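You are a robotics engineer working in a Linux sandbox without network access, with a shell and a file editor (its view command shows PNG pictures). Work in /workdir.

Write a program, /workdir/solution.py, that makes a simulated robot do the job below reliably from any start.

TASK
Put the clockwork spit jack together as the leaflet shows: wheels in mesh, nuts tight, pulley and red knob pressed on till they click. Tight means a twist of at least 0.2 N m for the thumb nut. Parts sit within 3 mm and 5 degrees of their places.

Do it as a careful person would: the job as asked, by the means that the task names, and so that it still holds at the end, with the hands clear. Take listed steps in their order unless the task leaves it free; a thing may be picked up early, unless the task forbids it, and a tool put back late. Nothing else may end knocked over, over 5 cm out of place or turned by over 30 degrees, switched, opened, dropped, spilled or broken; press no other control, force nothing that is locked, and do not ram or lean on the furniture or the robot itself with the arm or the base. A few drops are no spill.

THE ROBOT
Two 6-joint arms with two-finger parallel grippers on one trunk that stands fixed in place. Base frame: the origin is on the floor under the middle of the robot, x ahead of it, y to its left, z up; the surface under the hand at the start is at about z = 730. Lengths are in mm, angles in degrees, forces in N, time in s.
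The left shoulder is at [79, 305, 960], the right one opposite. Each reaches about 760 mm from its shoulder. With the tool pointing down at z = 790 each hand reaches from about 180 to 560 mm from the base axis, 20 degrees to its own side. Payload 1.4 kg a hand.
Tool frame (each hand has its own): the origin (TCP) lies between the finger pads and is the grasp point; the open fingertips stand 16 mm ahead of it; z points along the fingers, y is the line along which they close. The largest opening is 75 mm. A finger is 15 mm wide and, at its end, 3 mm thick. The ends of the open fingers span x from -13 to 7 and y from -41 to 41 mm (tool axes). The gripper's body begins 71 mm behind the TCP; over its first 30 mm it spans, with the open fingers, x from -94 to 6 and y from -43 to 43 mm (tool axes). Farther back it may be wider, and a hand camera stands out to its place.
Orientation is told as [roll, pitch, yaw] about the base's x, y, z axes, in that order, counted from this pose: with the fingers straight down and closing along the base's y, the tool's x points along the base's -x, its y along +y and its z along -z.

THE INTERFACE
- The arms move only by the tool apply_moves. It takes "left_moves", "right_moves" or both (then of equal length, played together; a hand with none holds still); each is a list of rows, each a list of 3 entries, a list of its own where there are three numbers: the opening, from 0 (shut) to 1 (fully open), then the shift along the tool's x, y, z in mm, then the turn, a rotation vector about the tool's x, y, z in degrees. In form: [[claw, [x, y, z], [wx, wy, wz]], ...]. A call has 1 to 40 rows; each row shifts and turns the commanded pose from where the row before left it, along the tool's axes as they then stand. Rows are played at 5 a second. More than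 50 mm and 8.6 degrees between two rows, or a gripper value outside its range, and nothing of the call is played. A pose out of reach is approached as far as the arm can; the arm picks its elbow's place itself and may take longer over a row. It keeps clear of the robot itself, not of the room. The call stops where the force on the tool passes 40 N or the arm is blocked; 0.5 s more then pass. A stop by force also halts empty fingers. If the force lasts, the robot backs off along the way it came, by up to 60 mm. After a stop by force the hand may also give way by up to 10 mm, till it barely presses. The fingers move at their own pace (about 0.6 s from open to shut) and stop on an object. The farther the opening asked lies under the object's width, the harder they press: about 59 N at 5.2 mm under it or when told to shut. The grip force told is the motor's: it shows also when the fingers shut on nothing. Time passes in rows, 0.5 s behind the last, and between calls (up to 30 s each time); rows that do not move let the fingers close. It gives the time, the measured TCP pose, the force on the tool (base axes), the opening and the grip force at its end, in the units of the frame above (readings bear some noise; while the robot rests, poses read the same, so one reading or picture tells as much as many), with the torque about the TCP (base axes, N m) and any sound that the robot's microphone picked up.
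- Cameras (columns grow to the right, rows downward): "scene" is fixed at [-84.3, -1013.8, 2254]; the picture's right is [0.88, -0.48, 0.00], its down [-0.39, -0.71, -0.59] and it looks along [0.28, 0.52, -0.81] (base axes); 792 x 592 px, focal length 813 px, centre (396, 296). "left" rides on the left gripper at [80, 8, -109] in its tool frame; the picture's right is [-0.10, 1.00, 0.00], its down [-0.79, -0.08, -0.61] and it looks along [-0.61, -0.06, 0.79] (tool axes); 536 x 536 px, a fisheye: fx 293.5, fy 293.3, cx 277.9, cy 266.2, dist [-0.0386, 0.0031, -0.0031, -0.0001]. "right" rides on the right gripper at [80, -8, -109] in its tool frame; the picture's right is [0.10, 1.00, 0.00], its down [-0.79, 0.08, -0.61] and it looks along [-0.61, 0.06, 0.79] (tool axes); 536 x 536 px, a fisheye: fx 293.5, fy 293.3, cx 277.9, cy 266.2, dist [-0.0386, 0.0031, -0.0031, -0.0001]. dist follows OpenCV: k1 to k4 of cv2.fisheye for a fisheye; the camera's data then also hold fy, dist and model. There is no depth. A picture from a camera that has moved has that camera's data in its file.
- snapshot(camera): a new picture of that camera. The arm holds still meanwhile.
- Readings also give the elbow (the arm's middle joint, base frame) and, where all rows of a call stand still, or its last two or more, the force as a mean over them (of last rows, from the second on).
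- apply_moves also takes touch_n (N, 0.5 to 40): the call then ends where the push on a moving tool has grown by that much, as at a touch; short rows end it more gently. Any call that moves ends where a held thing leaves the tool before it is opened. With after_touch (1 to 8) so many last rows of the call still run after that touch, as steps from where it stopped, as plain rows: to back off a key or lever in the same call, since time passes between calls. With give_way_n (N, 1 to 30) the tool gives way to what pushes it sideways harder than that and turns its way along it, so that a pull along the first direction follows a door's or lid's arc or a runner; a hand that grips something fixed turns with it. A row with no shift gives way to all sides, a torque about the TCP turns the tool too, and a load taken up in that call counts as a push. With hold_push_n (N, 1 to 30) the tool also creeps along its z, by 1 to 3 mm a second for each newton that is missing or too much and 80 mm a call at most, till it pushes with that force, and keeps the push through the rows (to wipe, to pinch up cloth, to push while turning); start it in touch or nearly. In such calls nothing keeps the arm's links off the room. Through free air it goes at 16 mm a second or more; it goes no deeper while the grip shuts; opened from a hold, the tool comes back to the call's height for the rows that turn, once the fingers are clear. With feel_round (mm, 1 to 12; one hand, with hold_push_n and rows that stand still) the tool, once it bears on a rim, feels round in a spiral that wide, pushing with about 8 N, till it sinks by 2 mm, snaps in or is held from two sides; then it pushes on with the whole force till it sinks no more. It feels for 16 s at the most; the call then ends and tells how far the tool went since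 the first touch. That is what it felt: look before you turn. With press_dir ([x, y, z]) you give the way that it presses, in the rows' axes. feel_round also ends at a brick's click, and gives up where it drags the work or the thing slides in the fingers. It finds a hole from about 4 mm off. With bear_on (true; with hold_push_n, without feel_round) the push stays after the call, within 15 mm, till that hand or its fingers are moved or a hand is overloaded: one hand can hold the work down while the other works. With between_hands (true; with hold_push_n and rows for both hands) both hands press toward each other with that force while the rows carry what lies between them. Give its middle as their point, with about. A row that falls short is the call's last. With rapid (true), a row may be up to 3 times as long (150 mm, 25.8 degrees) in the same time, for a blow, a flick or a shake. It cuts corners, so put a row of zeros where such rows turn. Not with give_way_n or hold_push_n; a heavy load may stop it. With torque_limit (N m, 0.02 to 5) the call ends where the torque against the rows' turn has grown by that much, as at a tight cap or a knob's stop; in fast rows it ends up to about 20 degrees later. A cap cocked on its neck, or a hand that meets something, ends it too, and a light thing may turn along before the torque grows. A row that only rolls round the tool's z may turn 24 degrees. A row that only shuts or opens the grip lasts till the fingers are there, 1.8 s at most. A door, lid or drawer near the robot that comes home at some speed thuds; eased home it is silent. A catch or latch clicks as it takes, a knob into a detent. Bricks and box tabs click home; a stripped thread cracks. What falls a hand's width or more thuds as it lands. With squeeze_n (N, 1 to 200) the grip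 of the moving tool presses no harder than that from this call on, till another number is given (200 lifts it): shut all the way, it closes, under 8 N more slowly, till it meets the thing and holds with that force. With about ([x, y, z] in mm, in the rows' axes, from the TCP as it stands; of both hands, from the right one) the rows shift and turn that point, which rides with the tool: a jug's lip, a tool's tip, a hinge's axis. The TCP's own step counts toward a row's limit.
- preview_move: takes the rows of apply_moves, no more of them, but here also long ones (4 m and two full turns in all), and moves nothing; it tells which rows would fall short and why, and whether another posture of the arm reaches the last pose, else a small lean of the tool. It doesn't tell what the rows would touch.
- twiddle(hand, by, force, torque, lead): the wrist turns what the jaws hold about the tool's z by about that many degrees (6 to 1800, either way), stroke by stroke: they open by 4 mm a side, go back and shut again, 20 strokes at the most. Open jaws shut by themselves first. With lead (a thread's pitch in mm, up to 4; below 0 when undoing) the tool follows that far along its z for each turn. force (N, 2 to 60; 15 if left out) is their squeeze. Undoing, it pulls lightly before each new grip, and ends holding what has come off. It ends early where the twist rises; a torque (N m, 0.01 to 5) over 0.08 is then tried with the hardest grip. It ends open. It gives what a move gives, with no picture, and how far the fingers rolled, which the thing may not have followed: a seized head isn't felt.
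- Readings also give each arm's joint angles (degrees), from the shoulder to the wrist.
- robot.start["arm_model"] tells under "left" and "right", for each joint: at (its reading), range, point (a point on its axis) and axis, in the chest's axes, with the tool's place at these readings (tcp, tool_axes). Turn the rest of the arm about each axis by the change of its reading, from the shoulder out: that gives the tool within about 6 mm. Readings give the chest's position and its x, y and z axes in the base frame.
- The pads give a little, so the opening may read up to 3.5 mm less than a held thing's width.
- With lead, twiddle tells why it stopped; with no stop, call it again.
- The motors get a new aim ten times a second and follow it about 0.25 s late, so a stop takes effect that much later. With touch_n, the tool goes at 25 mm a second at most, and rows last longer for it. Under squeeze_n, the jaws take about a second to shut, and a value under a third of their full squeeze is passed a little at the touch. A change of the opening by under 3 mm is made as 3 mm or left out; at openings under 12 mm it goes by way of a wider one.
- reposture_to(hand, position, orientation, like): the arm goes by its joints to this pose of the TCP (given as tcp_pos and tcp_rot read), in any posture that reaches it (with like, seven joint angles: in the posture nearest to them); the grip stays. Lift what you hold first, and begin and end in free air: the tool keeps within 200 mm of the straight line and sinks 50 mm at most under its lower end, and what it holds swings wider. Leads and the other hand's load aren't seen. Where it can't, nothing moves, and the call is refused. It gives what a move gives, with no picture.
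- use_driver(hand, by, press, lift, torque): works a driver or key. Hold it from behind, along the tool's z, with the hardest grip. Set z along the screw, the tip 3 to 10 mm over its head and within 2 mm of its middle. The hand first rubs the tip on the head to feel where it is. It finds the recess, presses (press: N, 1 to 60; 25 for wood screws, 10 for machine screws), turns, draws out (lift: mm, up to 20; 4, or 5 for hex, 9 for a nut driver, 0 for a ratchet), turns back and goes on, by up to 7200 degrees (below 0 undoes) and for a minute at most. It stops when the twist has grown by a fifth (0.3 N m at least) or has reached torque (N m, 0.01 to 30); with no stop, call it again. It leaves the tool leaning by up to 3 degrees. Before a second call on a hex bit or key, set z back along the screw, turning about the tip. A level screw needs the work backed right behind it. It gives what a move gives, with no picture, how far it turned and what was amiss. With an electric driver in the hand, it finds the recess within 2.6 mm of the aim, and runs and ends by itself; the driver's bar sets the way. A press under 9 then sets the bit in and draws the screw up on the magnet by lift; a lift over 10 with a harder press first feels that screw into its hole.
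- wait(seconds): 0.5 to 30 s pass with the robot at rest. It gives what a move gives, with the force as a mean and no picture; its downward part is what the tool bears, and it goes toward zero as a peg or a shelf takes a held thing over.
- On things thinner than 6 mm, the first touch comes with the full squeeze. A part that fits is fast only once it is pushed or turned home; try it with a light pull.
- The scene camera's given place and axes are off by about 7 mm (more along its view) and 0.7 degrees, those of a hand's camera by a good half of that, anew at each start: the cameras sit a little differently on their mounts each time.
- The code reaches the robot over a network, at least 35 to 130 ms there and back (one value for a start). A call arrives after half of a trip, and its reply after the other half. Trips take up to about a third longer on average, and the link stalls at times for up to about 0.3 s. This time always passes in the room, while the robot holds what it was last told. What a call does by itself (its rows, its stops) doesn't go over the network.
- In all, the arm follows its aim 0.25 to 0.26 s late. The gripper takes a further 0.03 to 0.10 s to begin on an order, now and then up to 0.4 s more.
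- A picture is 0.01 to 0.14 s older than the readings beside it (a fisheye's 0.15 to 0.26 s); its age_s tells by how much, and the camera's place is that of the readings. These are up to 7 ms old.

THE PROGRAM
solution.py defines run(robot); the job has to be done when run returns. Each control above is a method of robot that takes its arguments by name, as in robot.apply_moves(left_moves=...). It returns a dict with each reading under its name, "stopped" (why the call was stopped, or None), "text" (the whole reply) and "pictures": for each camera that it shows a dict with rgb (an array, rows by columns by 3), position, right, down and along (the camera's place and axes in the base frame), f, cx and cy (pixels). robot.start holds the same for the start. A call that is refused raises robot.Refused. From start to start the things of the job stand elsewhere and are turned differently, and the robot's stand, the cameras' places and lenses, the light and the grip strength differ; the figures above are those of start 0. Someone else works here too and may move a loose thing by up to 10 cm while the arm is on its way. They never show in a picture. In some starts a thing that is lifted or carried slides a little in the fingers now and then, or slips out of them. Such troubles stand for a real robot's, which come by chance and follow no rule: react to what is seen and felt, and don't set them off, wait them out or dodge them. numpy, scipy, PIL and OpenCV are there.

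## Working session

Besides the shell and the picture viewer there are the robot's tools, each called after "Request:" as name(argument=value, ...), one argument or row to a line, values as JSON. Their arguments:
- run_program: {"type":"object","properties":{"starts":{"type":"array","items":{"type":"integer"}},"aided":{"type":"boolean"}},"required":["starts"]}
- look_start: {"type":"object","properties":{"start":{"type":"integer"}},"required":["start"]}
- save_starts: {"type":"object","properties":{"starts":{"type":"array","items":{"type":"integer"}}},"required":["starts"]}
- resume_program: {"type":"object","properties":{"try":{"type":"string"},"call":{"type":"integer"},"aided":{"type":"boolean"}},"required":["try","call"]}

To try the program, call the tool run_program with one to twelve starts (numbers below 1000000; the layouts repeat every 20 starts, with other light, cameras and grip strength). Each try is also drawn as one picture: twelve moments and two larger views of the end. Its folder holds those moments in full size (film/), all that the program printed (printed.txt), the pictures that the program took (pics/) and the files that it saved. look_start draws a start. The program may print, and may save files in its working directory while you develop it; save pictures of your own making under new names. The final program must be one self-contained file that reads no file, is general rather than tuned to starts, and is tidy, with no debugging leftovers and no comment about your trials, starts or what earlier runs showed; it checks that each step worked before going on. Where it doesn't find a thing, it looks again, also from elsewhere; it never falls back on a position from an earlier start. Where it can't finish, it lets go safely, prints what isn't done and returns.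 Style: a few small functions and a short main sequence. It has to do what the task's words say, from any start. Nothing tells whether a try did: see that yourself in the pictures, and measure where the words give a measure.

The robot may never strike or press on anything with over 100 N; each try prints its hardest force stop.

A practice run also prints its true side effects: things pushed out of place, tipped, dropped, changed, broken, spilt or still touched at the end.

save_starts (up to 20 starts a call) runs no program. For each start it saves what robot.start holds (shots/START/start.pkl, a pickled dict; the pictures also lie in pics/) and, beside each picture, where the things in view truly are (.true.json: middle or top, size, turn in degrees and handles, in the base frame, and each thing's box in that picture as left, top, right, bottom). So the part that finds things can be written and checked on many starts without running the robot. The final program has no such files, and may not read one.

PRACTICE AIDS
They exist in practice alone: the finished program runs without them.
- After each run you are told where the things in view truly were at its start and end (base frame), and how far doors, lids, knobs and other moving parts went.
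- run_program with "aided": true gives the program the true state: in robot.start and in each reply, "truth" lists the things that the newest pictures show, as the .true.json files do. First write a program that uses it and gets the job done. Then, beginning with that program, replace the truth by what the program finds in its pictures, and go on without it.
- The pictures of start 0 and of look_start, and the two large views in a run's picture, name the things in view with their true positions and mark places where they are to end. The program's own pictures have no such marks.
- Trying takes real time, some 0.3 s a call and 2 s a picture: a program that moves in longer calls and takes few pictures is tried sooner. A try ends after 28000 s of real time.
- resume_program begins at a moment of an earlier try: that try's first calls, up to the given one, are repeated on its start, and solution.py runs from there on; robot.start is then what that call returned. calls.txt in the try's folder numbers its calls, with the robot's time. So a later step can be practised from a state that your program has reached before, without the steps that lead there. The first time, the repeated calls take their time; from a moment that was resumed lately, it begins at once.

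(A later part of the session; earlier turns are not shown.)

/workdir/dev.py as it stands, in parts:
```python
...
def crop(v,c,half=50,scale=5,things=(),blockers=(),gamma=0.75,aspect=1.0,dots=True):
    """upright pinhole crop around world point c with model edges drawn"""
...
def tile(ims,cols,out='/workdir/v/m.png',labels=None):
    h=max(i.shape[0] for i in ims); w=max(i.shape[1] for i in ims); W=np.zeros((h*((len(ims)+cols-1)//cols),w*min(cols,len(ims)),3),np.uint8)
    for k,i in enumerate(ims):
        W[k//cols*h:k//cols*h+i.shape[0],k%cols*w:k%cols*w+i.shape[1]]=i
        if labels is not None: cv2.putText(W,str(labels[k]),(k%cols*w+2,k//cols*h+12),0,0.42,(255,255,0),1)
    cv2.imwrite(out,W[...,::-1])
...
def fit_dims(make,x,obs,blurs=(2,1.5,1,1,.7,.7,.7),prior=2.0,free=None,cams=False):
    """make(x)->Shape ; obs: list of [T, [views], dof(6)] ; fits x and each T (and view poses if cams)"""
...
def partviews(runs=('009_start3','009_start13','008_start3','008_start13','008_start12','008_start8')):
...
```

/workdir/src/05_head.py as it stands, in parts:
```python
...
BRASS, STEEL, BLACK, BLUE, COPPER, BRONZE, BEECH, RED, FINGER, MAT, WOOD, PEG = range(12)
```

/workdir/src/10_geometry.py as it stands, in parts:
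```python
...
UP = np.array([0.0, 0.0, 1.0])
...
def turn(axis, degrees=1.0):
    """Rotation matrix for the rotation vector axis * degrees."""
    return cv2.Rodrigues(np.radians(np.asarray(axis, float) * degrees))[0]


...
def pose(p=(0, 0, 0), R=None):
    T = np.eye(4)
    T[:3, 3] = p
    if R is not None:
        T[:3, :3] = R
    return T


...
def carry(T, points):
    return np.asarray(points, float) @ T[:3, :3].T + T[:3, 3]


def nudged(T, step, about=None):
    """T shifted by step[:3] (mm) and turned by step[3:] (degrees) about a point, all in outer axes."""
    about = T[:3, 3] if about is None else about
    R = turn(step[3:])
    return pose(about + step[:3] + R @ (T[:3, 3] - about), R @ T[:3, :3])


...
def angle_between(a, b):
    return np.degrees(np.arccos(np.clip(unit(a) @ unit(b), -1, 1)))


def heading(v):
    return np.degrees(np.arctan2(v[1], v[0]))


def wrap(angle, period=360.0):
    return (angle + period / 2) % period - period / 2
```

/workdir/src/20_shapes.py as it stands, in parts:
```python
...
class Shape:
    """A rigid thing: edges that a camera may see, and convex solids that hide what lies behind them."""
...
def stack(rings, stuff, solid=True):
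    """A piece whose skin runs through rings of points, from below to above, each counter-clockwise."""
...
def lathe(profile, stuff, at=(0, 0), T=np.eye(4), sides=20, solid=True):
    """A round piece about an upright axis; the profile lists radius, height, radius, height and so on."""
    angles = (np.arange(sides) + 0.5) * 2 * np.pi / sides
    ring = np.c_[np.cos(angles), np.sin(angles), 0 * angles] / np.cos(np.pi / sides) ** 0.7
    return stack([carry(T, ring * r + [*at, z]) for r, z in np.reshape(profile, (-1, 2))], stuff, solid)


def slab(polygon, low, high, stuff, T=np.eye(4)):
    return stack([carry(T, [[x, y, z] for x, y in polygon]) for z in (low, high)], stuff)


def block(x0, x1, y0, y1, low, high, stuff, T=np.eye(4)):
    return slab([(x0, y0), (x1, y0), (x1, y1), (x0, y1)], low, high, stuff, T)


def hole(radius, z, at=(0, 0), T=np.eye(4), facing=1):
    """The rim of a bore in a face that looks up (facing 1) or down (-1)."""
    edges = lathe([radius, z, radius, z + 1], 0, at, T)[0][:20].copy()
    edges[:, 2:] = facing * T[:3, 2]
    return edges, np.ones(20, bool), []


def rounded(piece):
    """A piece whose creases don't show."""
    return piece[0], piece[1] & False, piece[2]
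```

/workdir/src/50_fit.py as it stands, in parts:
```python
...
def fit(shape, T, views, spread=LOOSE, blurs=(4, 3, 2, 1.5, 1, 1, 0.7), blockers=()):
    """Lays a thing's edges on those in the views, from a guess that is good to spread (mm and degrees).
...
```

View /workdir/v/m.png

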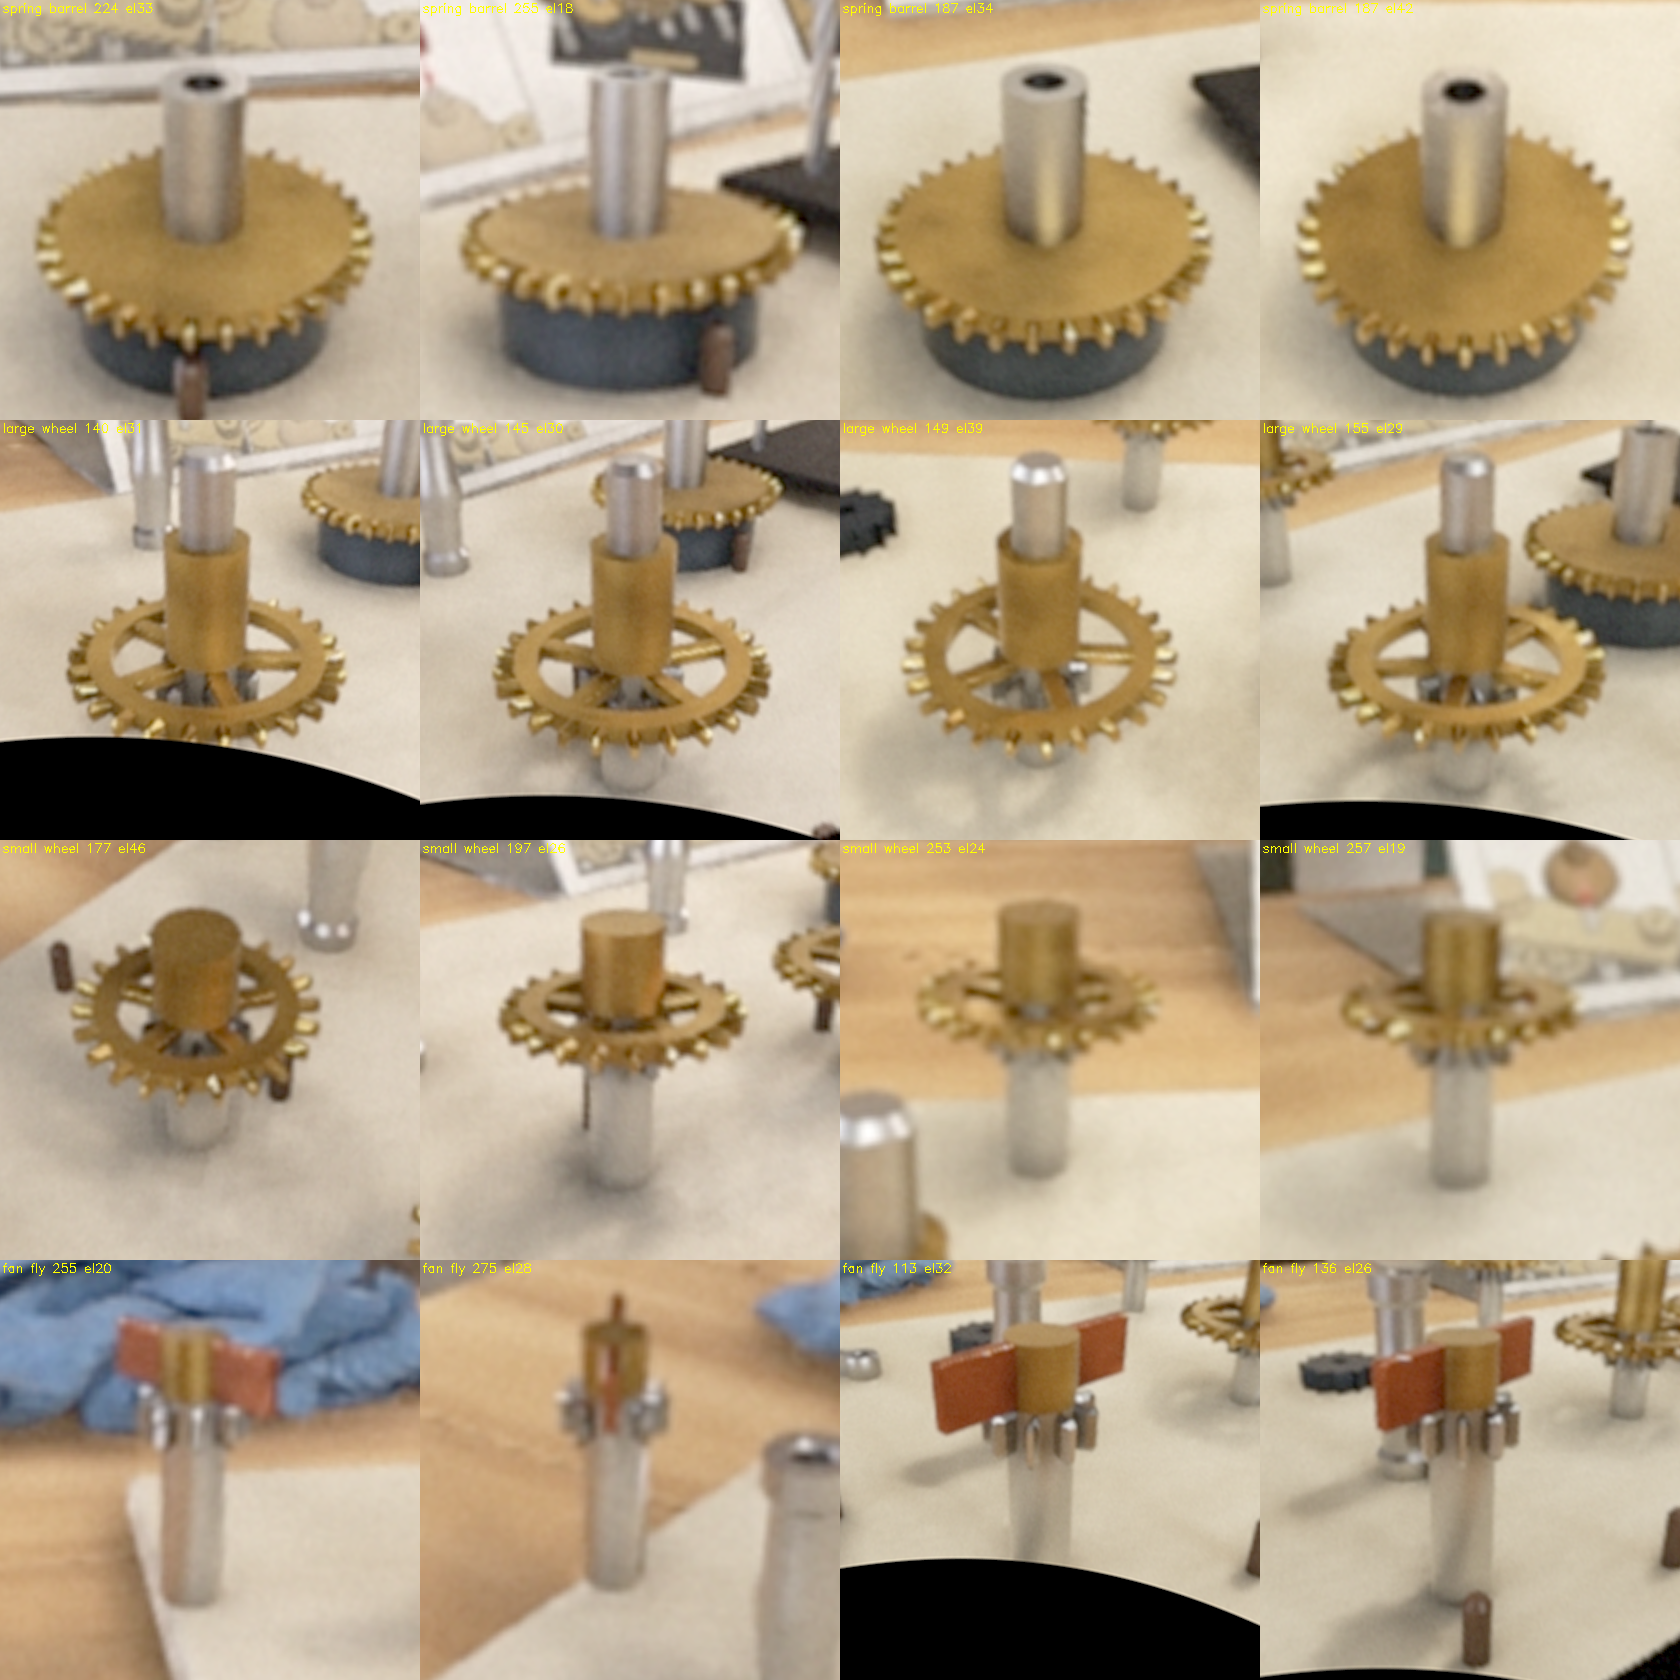

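```bash
cd /workdir && cat > _t.py <<'E'
from dev import *
P=partviews(('009_start3','009_start13')); ims=[]; lab=[]
for n,h,k in (('steel pillar',34,4),('ratchet',20,4),('steel pawl',20,4),('winding key',30,4),('bronze bell',30,4),('thumb nut',20,5)):
    L=sorted([(np.linalg.norm(v.eye-p['c']),i,j,v,p) for i,p in enumerate(P) if p['name']==n for j,v in enumerate(p['views'][:2 if 'pil' in n or 'nut' in n else 3])])
    for d,_,_,v,p in L[:k]: ims.append(crop(v,p['c'],h,150/h,gamma=.6)); lab.append(f"{n} {d:.0f} el{90-angle_between(v.eye-p['c'],UP):.0f} h{h}")
tile(ims,5,labels=lab)
E
python3 _t.py
```

```text
(no output)
```

View /workdir/v/m.png

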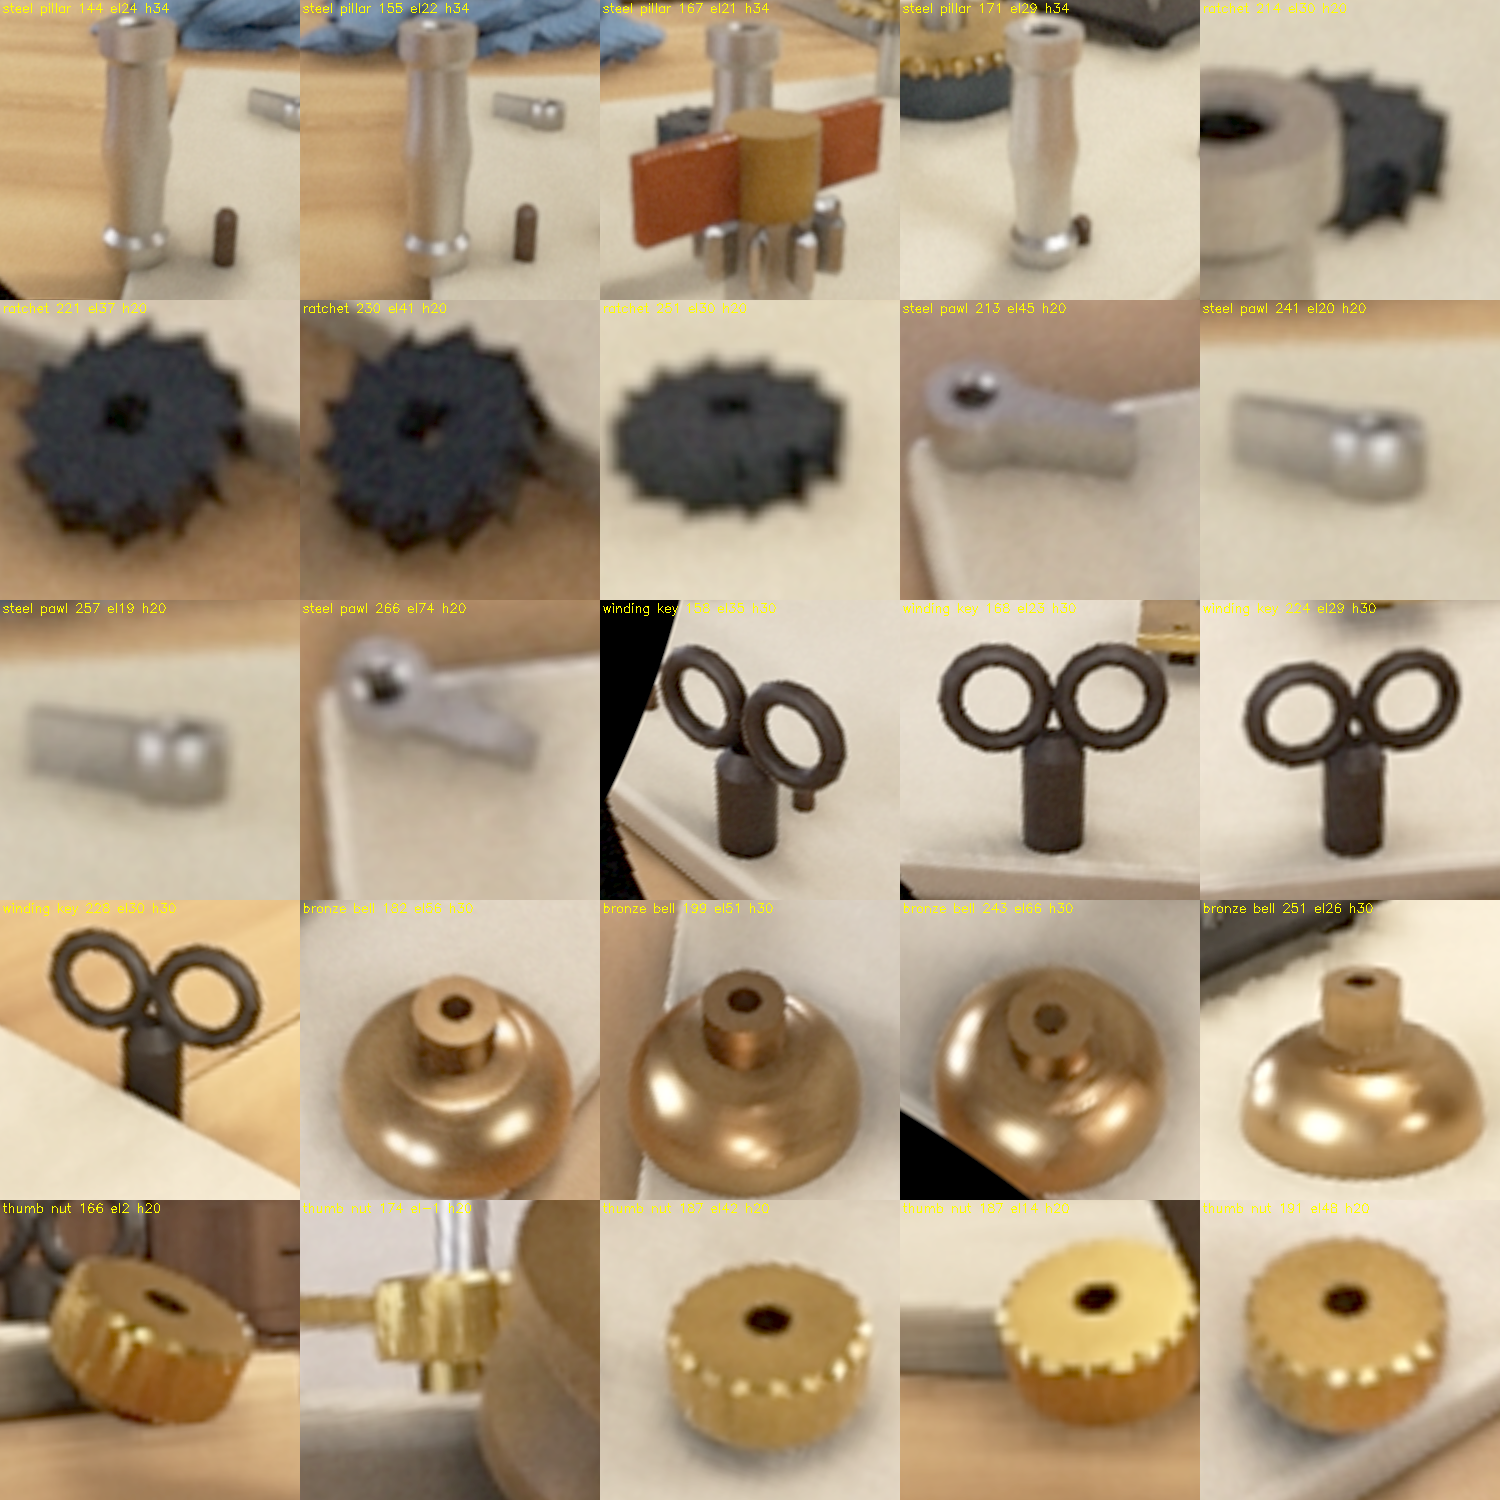

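```bash
cd /workdir && cat >> src/20_shapes.py <<'E'


def unseen(piece):
    """A piece that takes up room, but whose edges are too ragged to look for."""
    return piece[0] * [[1], [1], [0], [0]], piece[1] & False, piece[2]


def ring(major, minor, T, stuff):
    """A ring about T's z axis."""
    section = [[major + minor * np.cos(a), 0, -minor * np.sin(a)] for a in np.arange(8) * np.pi / 4]
    return rounded(stack([carry(T @ pose(R=turn(UP, angle)), section) for angle in range(0, 361, 24)], stuff))
E
cat > m_parts.py <<'E'
from dev import *
SIDE=turn([1,0,0],90)
def wheel(inner,root,tip,lo,hi):
    return [lathe([root,lo,root,hi],BRASS,sides=28),hole(inner,hi),unseen(lathe([tip,lo+1,tip,hi-1],BRASS,solid=False))]
def saw(tip,root,h,ph,sg=1):
    pts=[]
    for k in range(12):
        for r,a in ((root,0),(tip,1.0)) if sg>0 else ((tip,-1.0),(root,0)): pts.append((r*np.cos(np.radians(30*k+ph+a)),r*np.sin(np.radians(30*k+ph+a))))
    return stack([[[x,y,z] for x,y in pts] for z in (0,h)],BLUE,False)
M={
'spring barrel':(lambda x:Shape(lathe([x[0],0,x[0],x[1]],BLUE,sides=28),lathe([x[2],x[1],x[2],x[3]],BRASS,sides=28),lathe([x[4],x[3],x[4],x[5]],STEEL),hole(x[6],x[5])),[26,17.5,30,23,8,55,4.3],55),
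'large wheel':(lambda x:Shape(lathe([x[0],0,x[0],x[1]],STEEL),*wheel(x[2],x[3],28,x[1],x[4]),lathe([x[5],x[4],x[5],x[6]],BRASS),lathe([x[7],x[6],x[7],x[8],x[9],x[10]],STEEL)),[6.5,25,19,24,30,8,52,5,69,4,71],71),
'small wheel':(lambda x:Shape(lathe([x[0],0,x[0],x[1]],STEEL),*wheel(x[2],x[3],24,x[1],x[4]),lathe([x[5],x[4],x[5],x[6]],BRASS)),[6.5,31,15.5,20,36,8,55],55),
'fan fly':(lambda x:Shape(lathe([x[0],0,x[0],x[1]],STEEL),lathe([x[2],x[1],x[2],x[3]],BRASS),block(x[2],x[4],-x[5],x[5],x[6],x[7],COPPER),block(-x[4],-x[2],-x[5],x[5],x[6],x[7],COPPER),lathe([x[8],x[9],x[8],x[10]],STEEL)),[6.5,40,6.5,55,21,1.2,41,55,10,30,37],55),
'steel pillar':(lambda x:Shape(lathe([x[0],0,x[0],x[1],x[2],x[3],x[4],28,x[2],56-x[3],x[0],56-x[1],x[0],56],STEEL),hole(x[5],56)),[8,5,6.3,7,7.5,3.3],56),
'thumb nut':(lambda x:Shape(lathe([x[0],0,x[0],x[1]],BRASS),lathe([x[2],x[1],x[2],x[3]],BRASS),hole(x[4],x[3])),[5.5,4,12.7,15,3],15),
'bronze bell':(lambda x:Shape(lathe([x[0],0,x[1],5,x[2],10,x[3],15,x[4],18.5,x[5],x[6]],BRONZE,sides=28),lathe([x[5],x[6],x[5],x[7]],BRONZE),hole(x[8],x[7])),[25,24.5,22.5,18.5,13,8,20,30,3],30),
'winding key':(lambda x:Shape(lathe([x[0],0,x[0],x[1],x[2],x[3]],BLACK),*[ring(x[4],x[5],pose([s*x[6],0,x[7]],SIDE),BLACK) for s in(1,-1)]),[6.3,20,4,23,9.5,2,11,31],42),
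'steel pawl':(lambda x:Shape(lathe([x[0],0,x[0],x[1]],STEEL),slab([(3,-x[2]),(x[3],-x[4]),(x[5],x[6]),(3,x[7])],0,x[8],STEEL),hole(x[9],x[1])),[6.3,9,4,21.5,2,21.5,2,4,9,3],9),
'ratchet':(lambda x:Shape(saw(x[0],x[1],x[2],x[3],SG),unseen(lathe([12.5,0,12.5,9],BLUE))),[15.5,12.5,9,0],9),
}
SG=-1
def go(P,name,nv=7,free=None,show=6,tries=()):
    make,x,h=M[name]; obs=[]; S=make(np.array(x,float))
    for p in P:
        if p['name']!=name or p['tilt']>3: continue
        vs=[v for v in p['views'][:nv] if np.linalg.norm(v.eye-p['c'])<330]
        if len(vs)<2: continue
        z=742 if p['t']['centre'][2]-h/2>736 else 730; R=turn(UP,p['yaw']); T=pose([*p['c'][:2],z],R); T[:2,3]-=(R@S.middle)[:2]
        T,sc,_=max((fit(S,nudged(T,np.r_[d,0,0,a]),vs,np.array([4,4,3,.5,.5,8]),(3,2,1.5,1,1)) for d in [(0,0,0),(3,0,0),(-3,0,0),(0,3,0),(0,-3,0)] for a in (0,*tries)),key=lambda b:b[1])
        print(p['run'],round(sc,2),T[:3,3]-[*p['c'][:2],z],round(wrap(heading(T[:3,0])-p['yaw']),1),end='; '); obs.append([T,vs,[1,1,1,.3,.3,2]])
    x=fit_dims(make,x,obs,(1.5,1.5,1,1,1),prior=1.5,free=free)
    for o in obs: o[2]=[.6,.6,.6,.1,.1,.1]
    x=fit_dims(make,x,obs,(1,1,.7,.7,.7),prior=1.5,free=free,cams=True); print(name,x.round(1).tolist(),'z',np.array([o[0][2,3] for o in obs])); S=make(x)
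    L=sorted([(np.linalg.norm(v.eye-o[0][:3,3]),i,j,v,o[0]) for i,o in enumerate(obs) for j,v in enumerate(o[1][:3])])[:show]
    return [crop(v,carry(T,S.middle),S.radius,150/S.radius,[(S,T)],gamma=.6) for _,_,_,v,T in L]
if __name__=='__main__':
    P=partviews(); ims=[]
    for n in sys.argv[1:]:
        n=[k for k in M if n in k][0]; ims+=go(P,n,tries=(180,) if 'pawl' in n else (10,20) if 'rat' in n else ())
    tile(ims,6)
E
python3 m_parts.py barrel large small fly pillar
```

```text
009_start3 0.4 [-0.81  1.8   0.53] -0.7; 009_start13 0.42 [-0.37  1.29  1.  ] 0.6; 008_start3 0.41 [-0.67  1.45  1.59] -0.9; 008_start13 0.43 [-0.06  1.42  1.65] 2.4; 008_start12 0.4 [-3.13  3.69  2.68] -1.4; 008_start8 0.46 [-1.44 -0.14  1.87] 0.6; score 0.4267958048199197 sd [0.11 0.2  0.07 0.17 0.06 0.18 0.16]
score 0.4592249081814784 sd [0.07 0.13 0.05 0.1  0.04 0.1  0.11]
spring barrel [26.4, 18.0, 29.3, 23.5, 7.9, 54.6, 3.9] z [742.53 743.07 743.73 743.89 744.88 744.24]
009_start3 0.41 [-1.13  1.91  1.22] 1.9; 009_start13 0.36 [-0.49  1.49  1.34] 0.2; 008_start3 0.4 [-0.65  2.91 -0.26] 1.5; 008_start13 0.41 [-0.07  2.55 -0.46] -0.0; 008_start12 0.41 [-0.29  0.43  0.87] 2.2; 008_start8 0.43 [-0.44  4.57  0.65] 0.0; score 0.4703098655792418 sd [0.13 0.24 0.04 0.04 0.23 0.04 0.24 0.06 0.49 0.09 0.24]
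score 0.49624859968122736 sd [0.09 0.14 0.03 0.03 0.12 0.03 0.13 0.04 0.26 0.06 0.13]
large wheel [6.4, 27.1, 18.9, 23.2, 30.8, 7.7, 54.8, 4.8, 68.9, 3.6, 71.0] z [742.98 743.29 740.81 741.05 742.8  742.35]
009_start3 0.34 [0.03 3.19 0.24] 2.7; 009_start13 0.38 [-0.21  2.14  0.65] -2.6; 008_start3 0.33 [-0.69  3.39  1.51] -2.1; 008_start12 0.4 [-0.59  3.03  2.6 ] -1.4; 008_start8 0.33 [ 1.2   3.14 -1.45] 1.2; score 0.39744192609847395 sd [0.12 0.29 0.07 0.06 0.25 0.07 0.27]
score 0.37955689596630193 sd [0.08 0.17 0.05 0.04 0.14 0.05 0.15]
small wheel [6.2, 35.0, 14.9, 19.3, 35.8, 7.7, 54.9] z [742.17 742.7  744.19 747.28 740.4 ]
009_start3 0.42 [ 0.47  3.92 -0.33] -0.3; 009_start13 0.29 [-0.17  2.03  1.29] 0.3; 008_start3 0.39 [-0.56  3.1   1.64] -0.8; 008_start13 0.44 [-0.28  3.73  0.07] 0.1; 008_start12 0.51 [-0.76  3.05  3.24] -0.1; 008_start8 0.42 [ 1.84  3.62 -1.49] -0.2; score 0.41290449634178283 sd [0.06 0.26 0.07 0.24 0.12 0.06 0.27 0.23 0.08 0.34 0.26]
score 0.36613511512808544 sd [0.05 0.17 0.05 0.15 0.1  0.04 0.17 0.14 0.06 0.2  0.18]
fan fly [6.1, 42.9, 6.1, 55.1, 21.3, 0.8, 43.0, 55.9, 10.5, 35.2, 37.1] z [741.14 742.93 743.63 742.41 746.05 740.55]
009_start3 0.52 [-0.5   2.75  0.3 ] -1.8; 009_start3 0.58 [-1.17  2.48  0.51] -0.2; 009_start13 0.51 [-0.02  1.97  0.42] -5.4; 009_start13 0.38 [-0.36  2.67  1.49] -1.5; 009_start13 0.4 [-0.25  2.48  0.55] 1.8; 008_start3 0.59 [-1.18  3.22  0.73] -1.1; 008_start3 0.6 [-2.43  3.58  1.12] -1.0; 008_start13 0.57 [-1.01  3.89  1.91] -0.6; 008_start13 0.54 [0.21 4.37 0.26] 2.5; 008_start13 0.5 [-0.37  2.81  0.08] 4.9; 008_start12 0.69 [-1.45  1.88 -1.3 ] 2.7; 008_start8 0.54 [ 4.73  1.37 -2.47] -2.9; 008_start8 0.49 [ 0.28  4.75 -0.42] 2.2; score 0.5635214218097803 sd [0.04 0.42 0.07 0.43 0.07 0.08]
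score 0.5579844633672932 sd [0.03 0.35 0.05 0.32 0.05 0.06]
steel pillar [7.9, 3.8, 6.1, 12.0, 7.7, 3.3] z [742.42 742.57 742.5  743.54 742.49 743.31 743.4  744.51 742.61 742.08 740.64 738.91 741.68]
```

View /workdir/v/m.png

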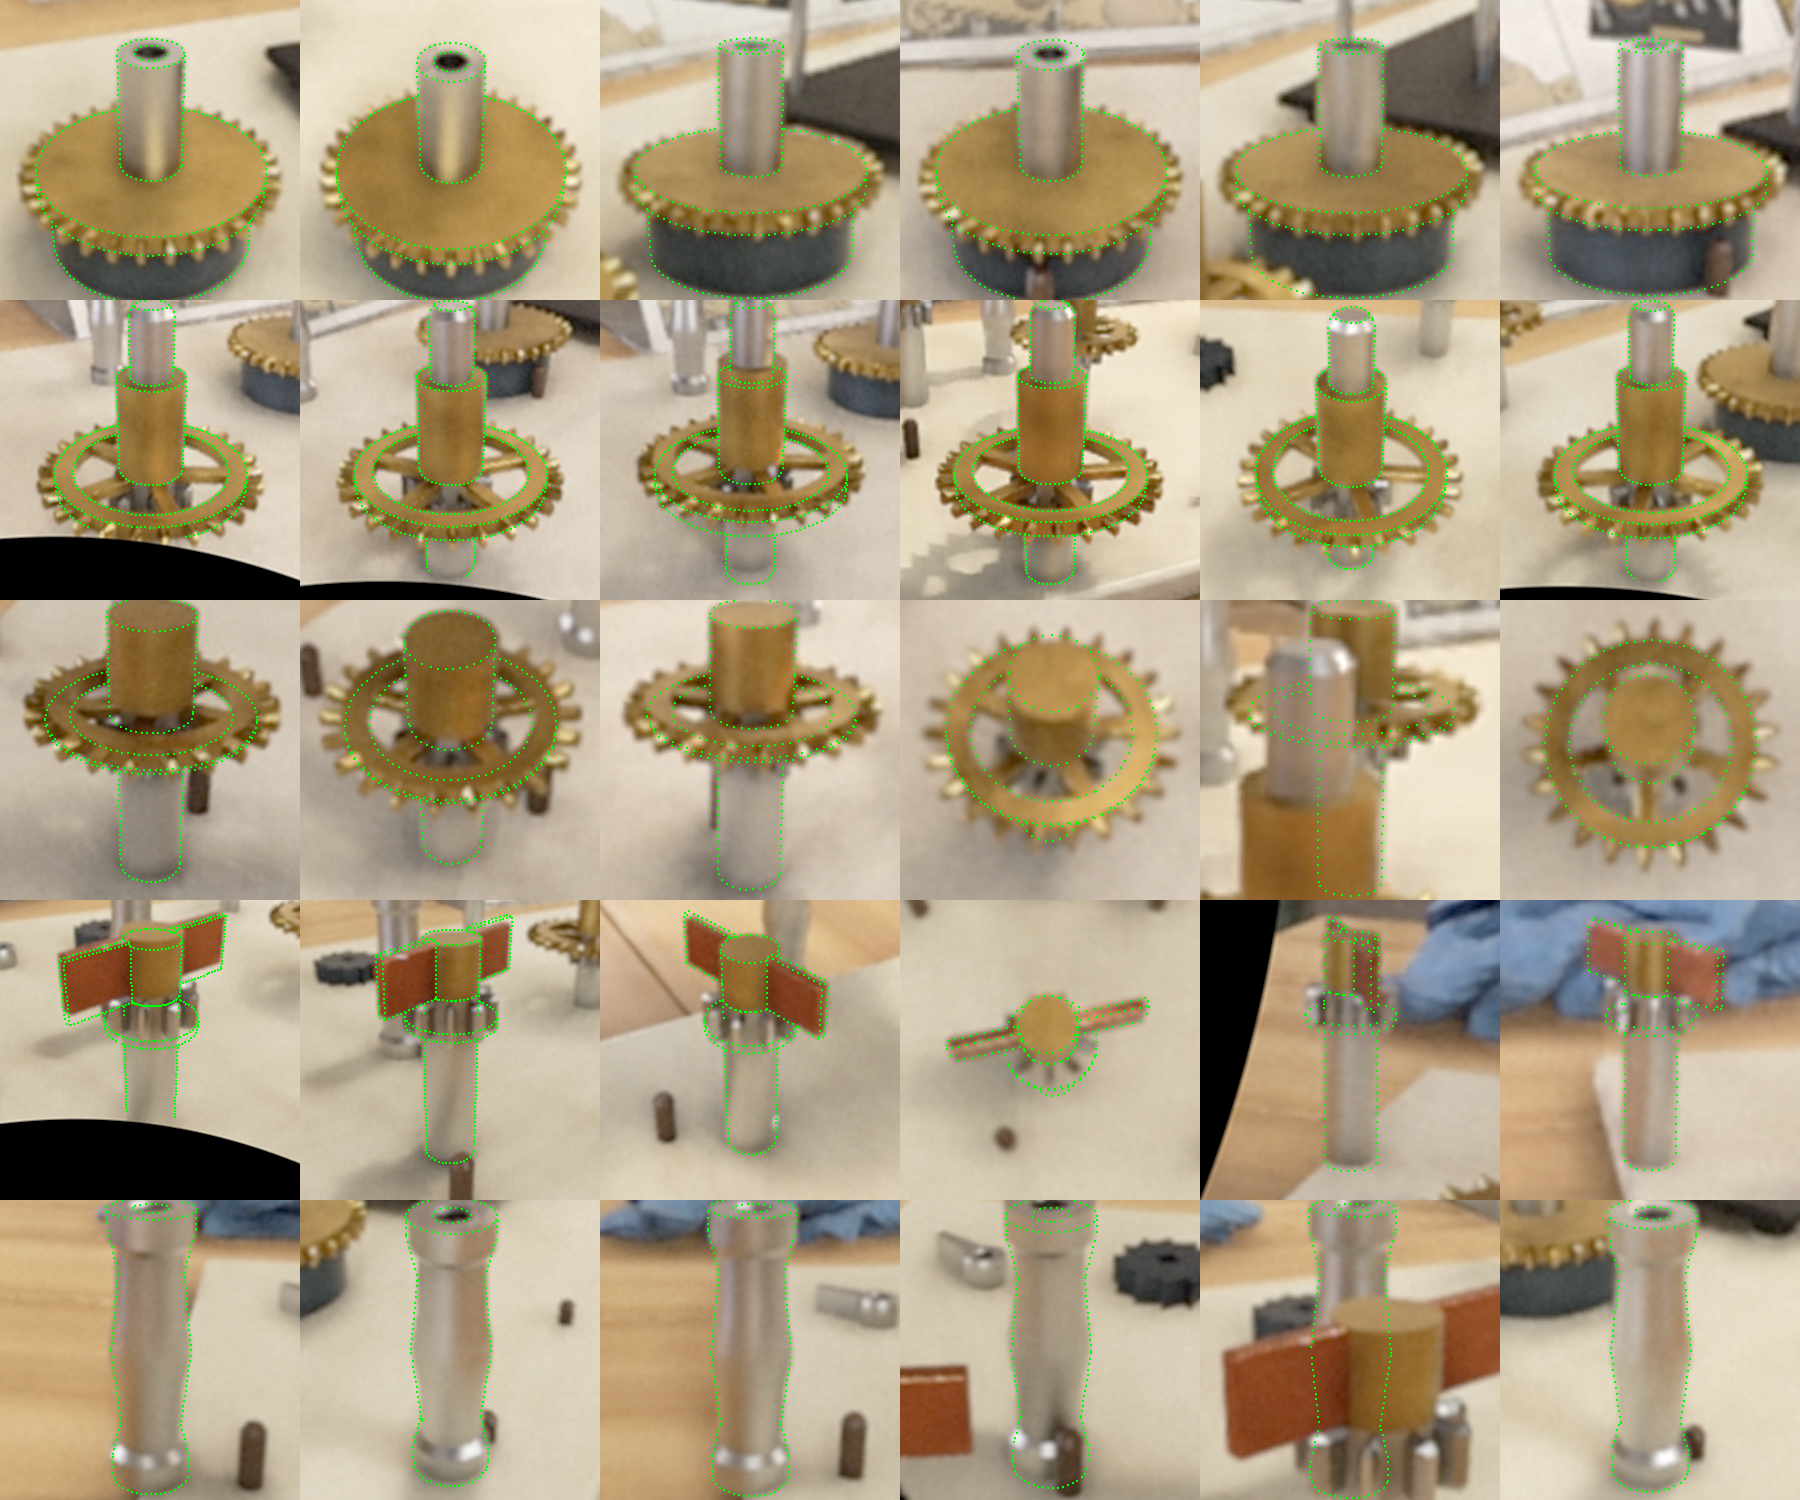

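```bash
cd /workdir && python3 m_parts.py nut bell key pawl rat | grep -v "^score" | sed 's/^00.*; score//' && cp v/m.png v/a.png && cat > _t.py <<'E'
from dev import *
P=partviews(('009_start3','009_start13')); ims=[]; lab=[]
for p in P:
    if p['name']=='brass bridge':
        for v in p['views'][:7:2]: ims.append(crop(v,p['c']-[0,0,5],55,3.6,gamma=.6,aspect=2.3)); lab.append(f"{np.linalg.norm(v.eye-p['c']):.0f} el{90-angle_between(v.eye-p['c'],UP):.0f}")
tile(ims[:6],2,labels=lab)
E
python3 _t.py
```

```text
 0.5650604319114083 sd [0.46 0.27 0.04 0.25 0.09]
thumb nut [7.1, 4.2, 12.5, 15.1, 3.0] z [742.6  742.98 742.61 739.48 741.01 742.33 733.46 741.26 739.95 739.05 725.86]
 0.6037974860516918 sd [0.08 0.12 0.13 0.27 0.82 0.07 0.3  0.2  0.12]
bronze bell [24.6, 24.1, 22.7, 19.0, 12.5, 7.9, 19.7, 30.8, 3.1] z [741.94 741.95 741.17 739.25 743.15 740.39]
 0.5761462686856008 sd [0.08 1.1  0.13 0.4  0.05 0.03 0.07 0.27]
winding key [6.2, 19.7, 5.7, 25.5, 9.0, 2.3, 11.1, 31.4] z [741.12 730.72 737.68 729.4  737.73 744.71]
 0.4901285503630962 sd [0.09 0.27 0.25 0.31 0.4  0.38 0.42 0.31 0.27 0.14]
steel pawl [5.8, 9.5, 3.9, 23.0, 1.5, 22.6, 1.5, 4.5, 9.3, 2.8] z [742.72 742.07 739.36 741.75 748.06 735.94]
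 0.37111502600868 sd [0.11 0.11 0.25 0.93]
ratchet [15.8, 15.4, 5.5, -1.6] z [743.44 742.26 743.11 740.13]
```

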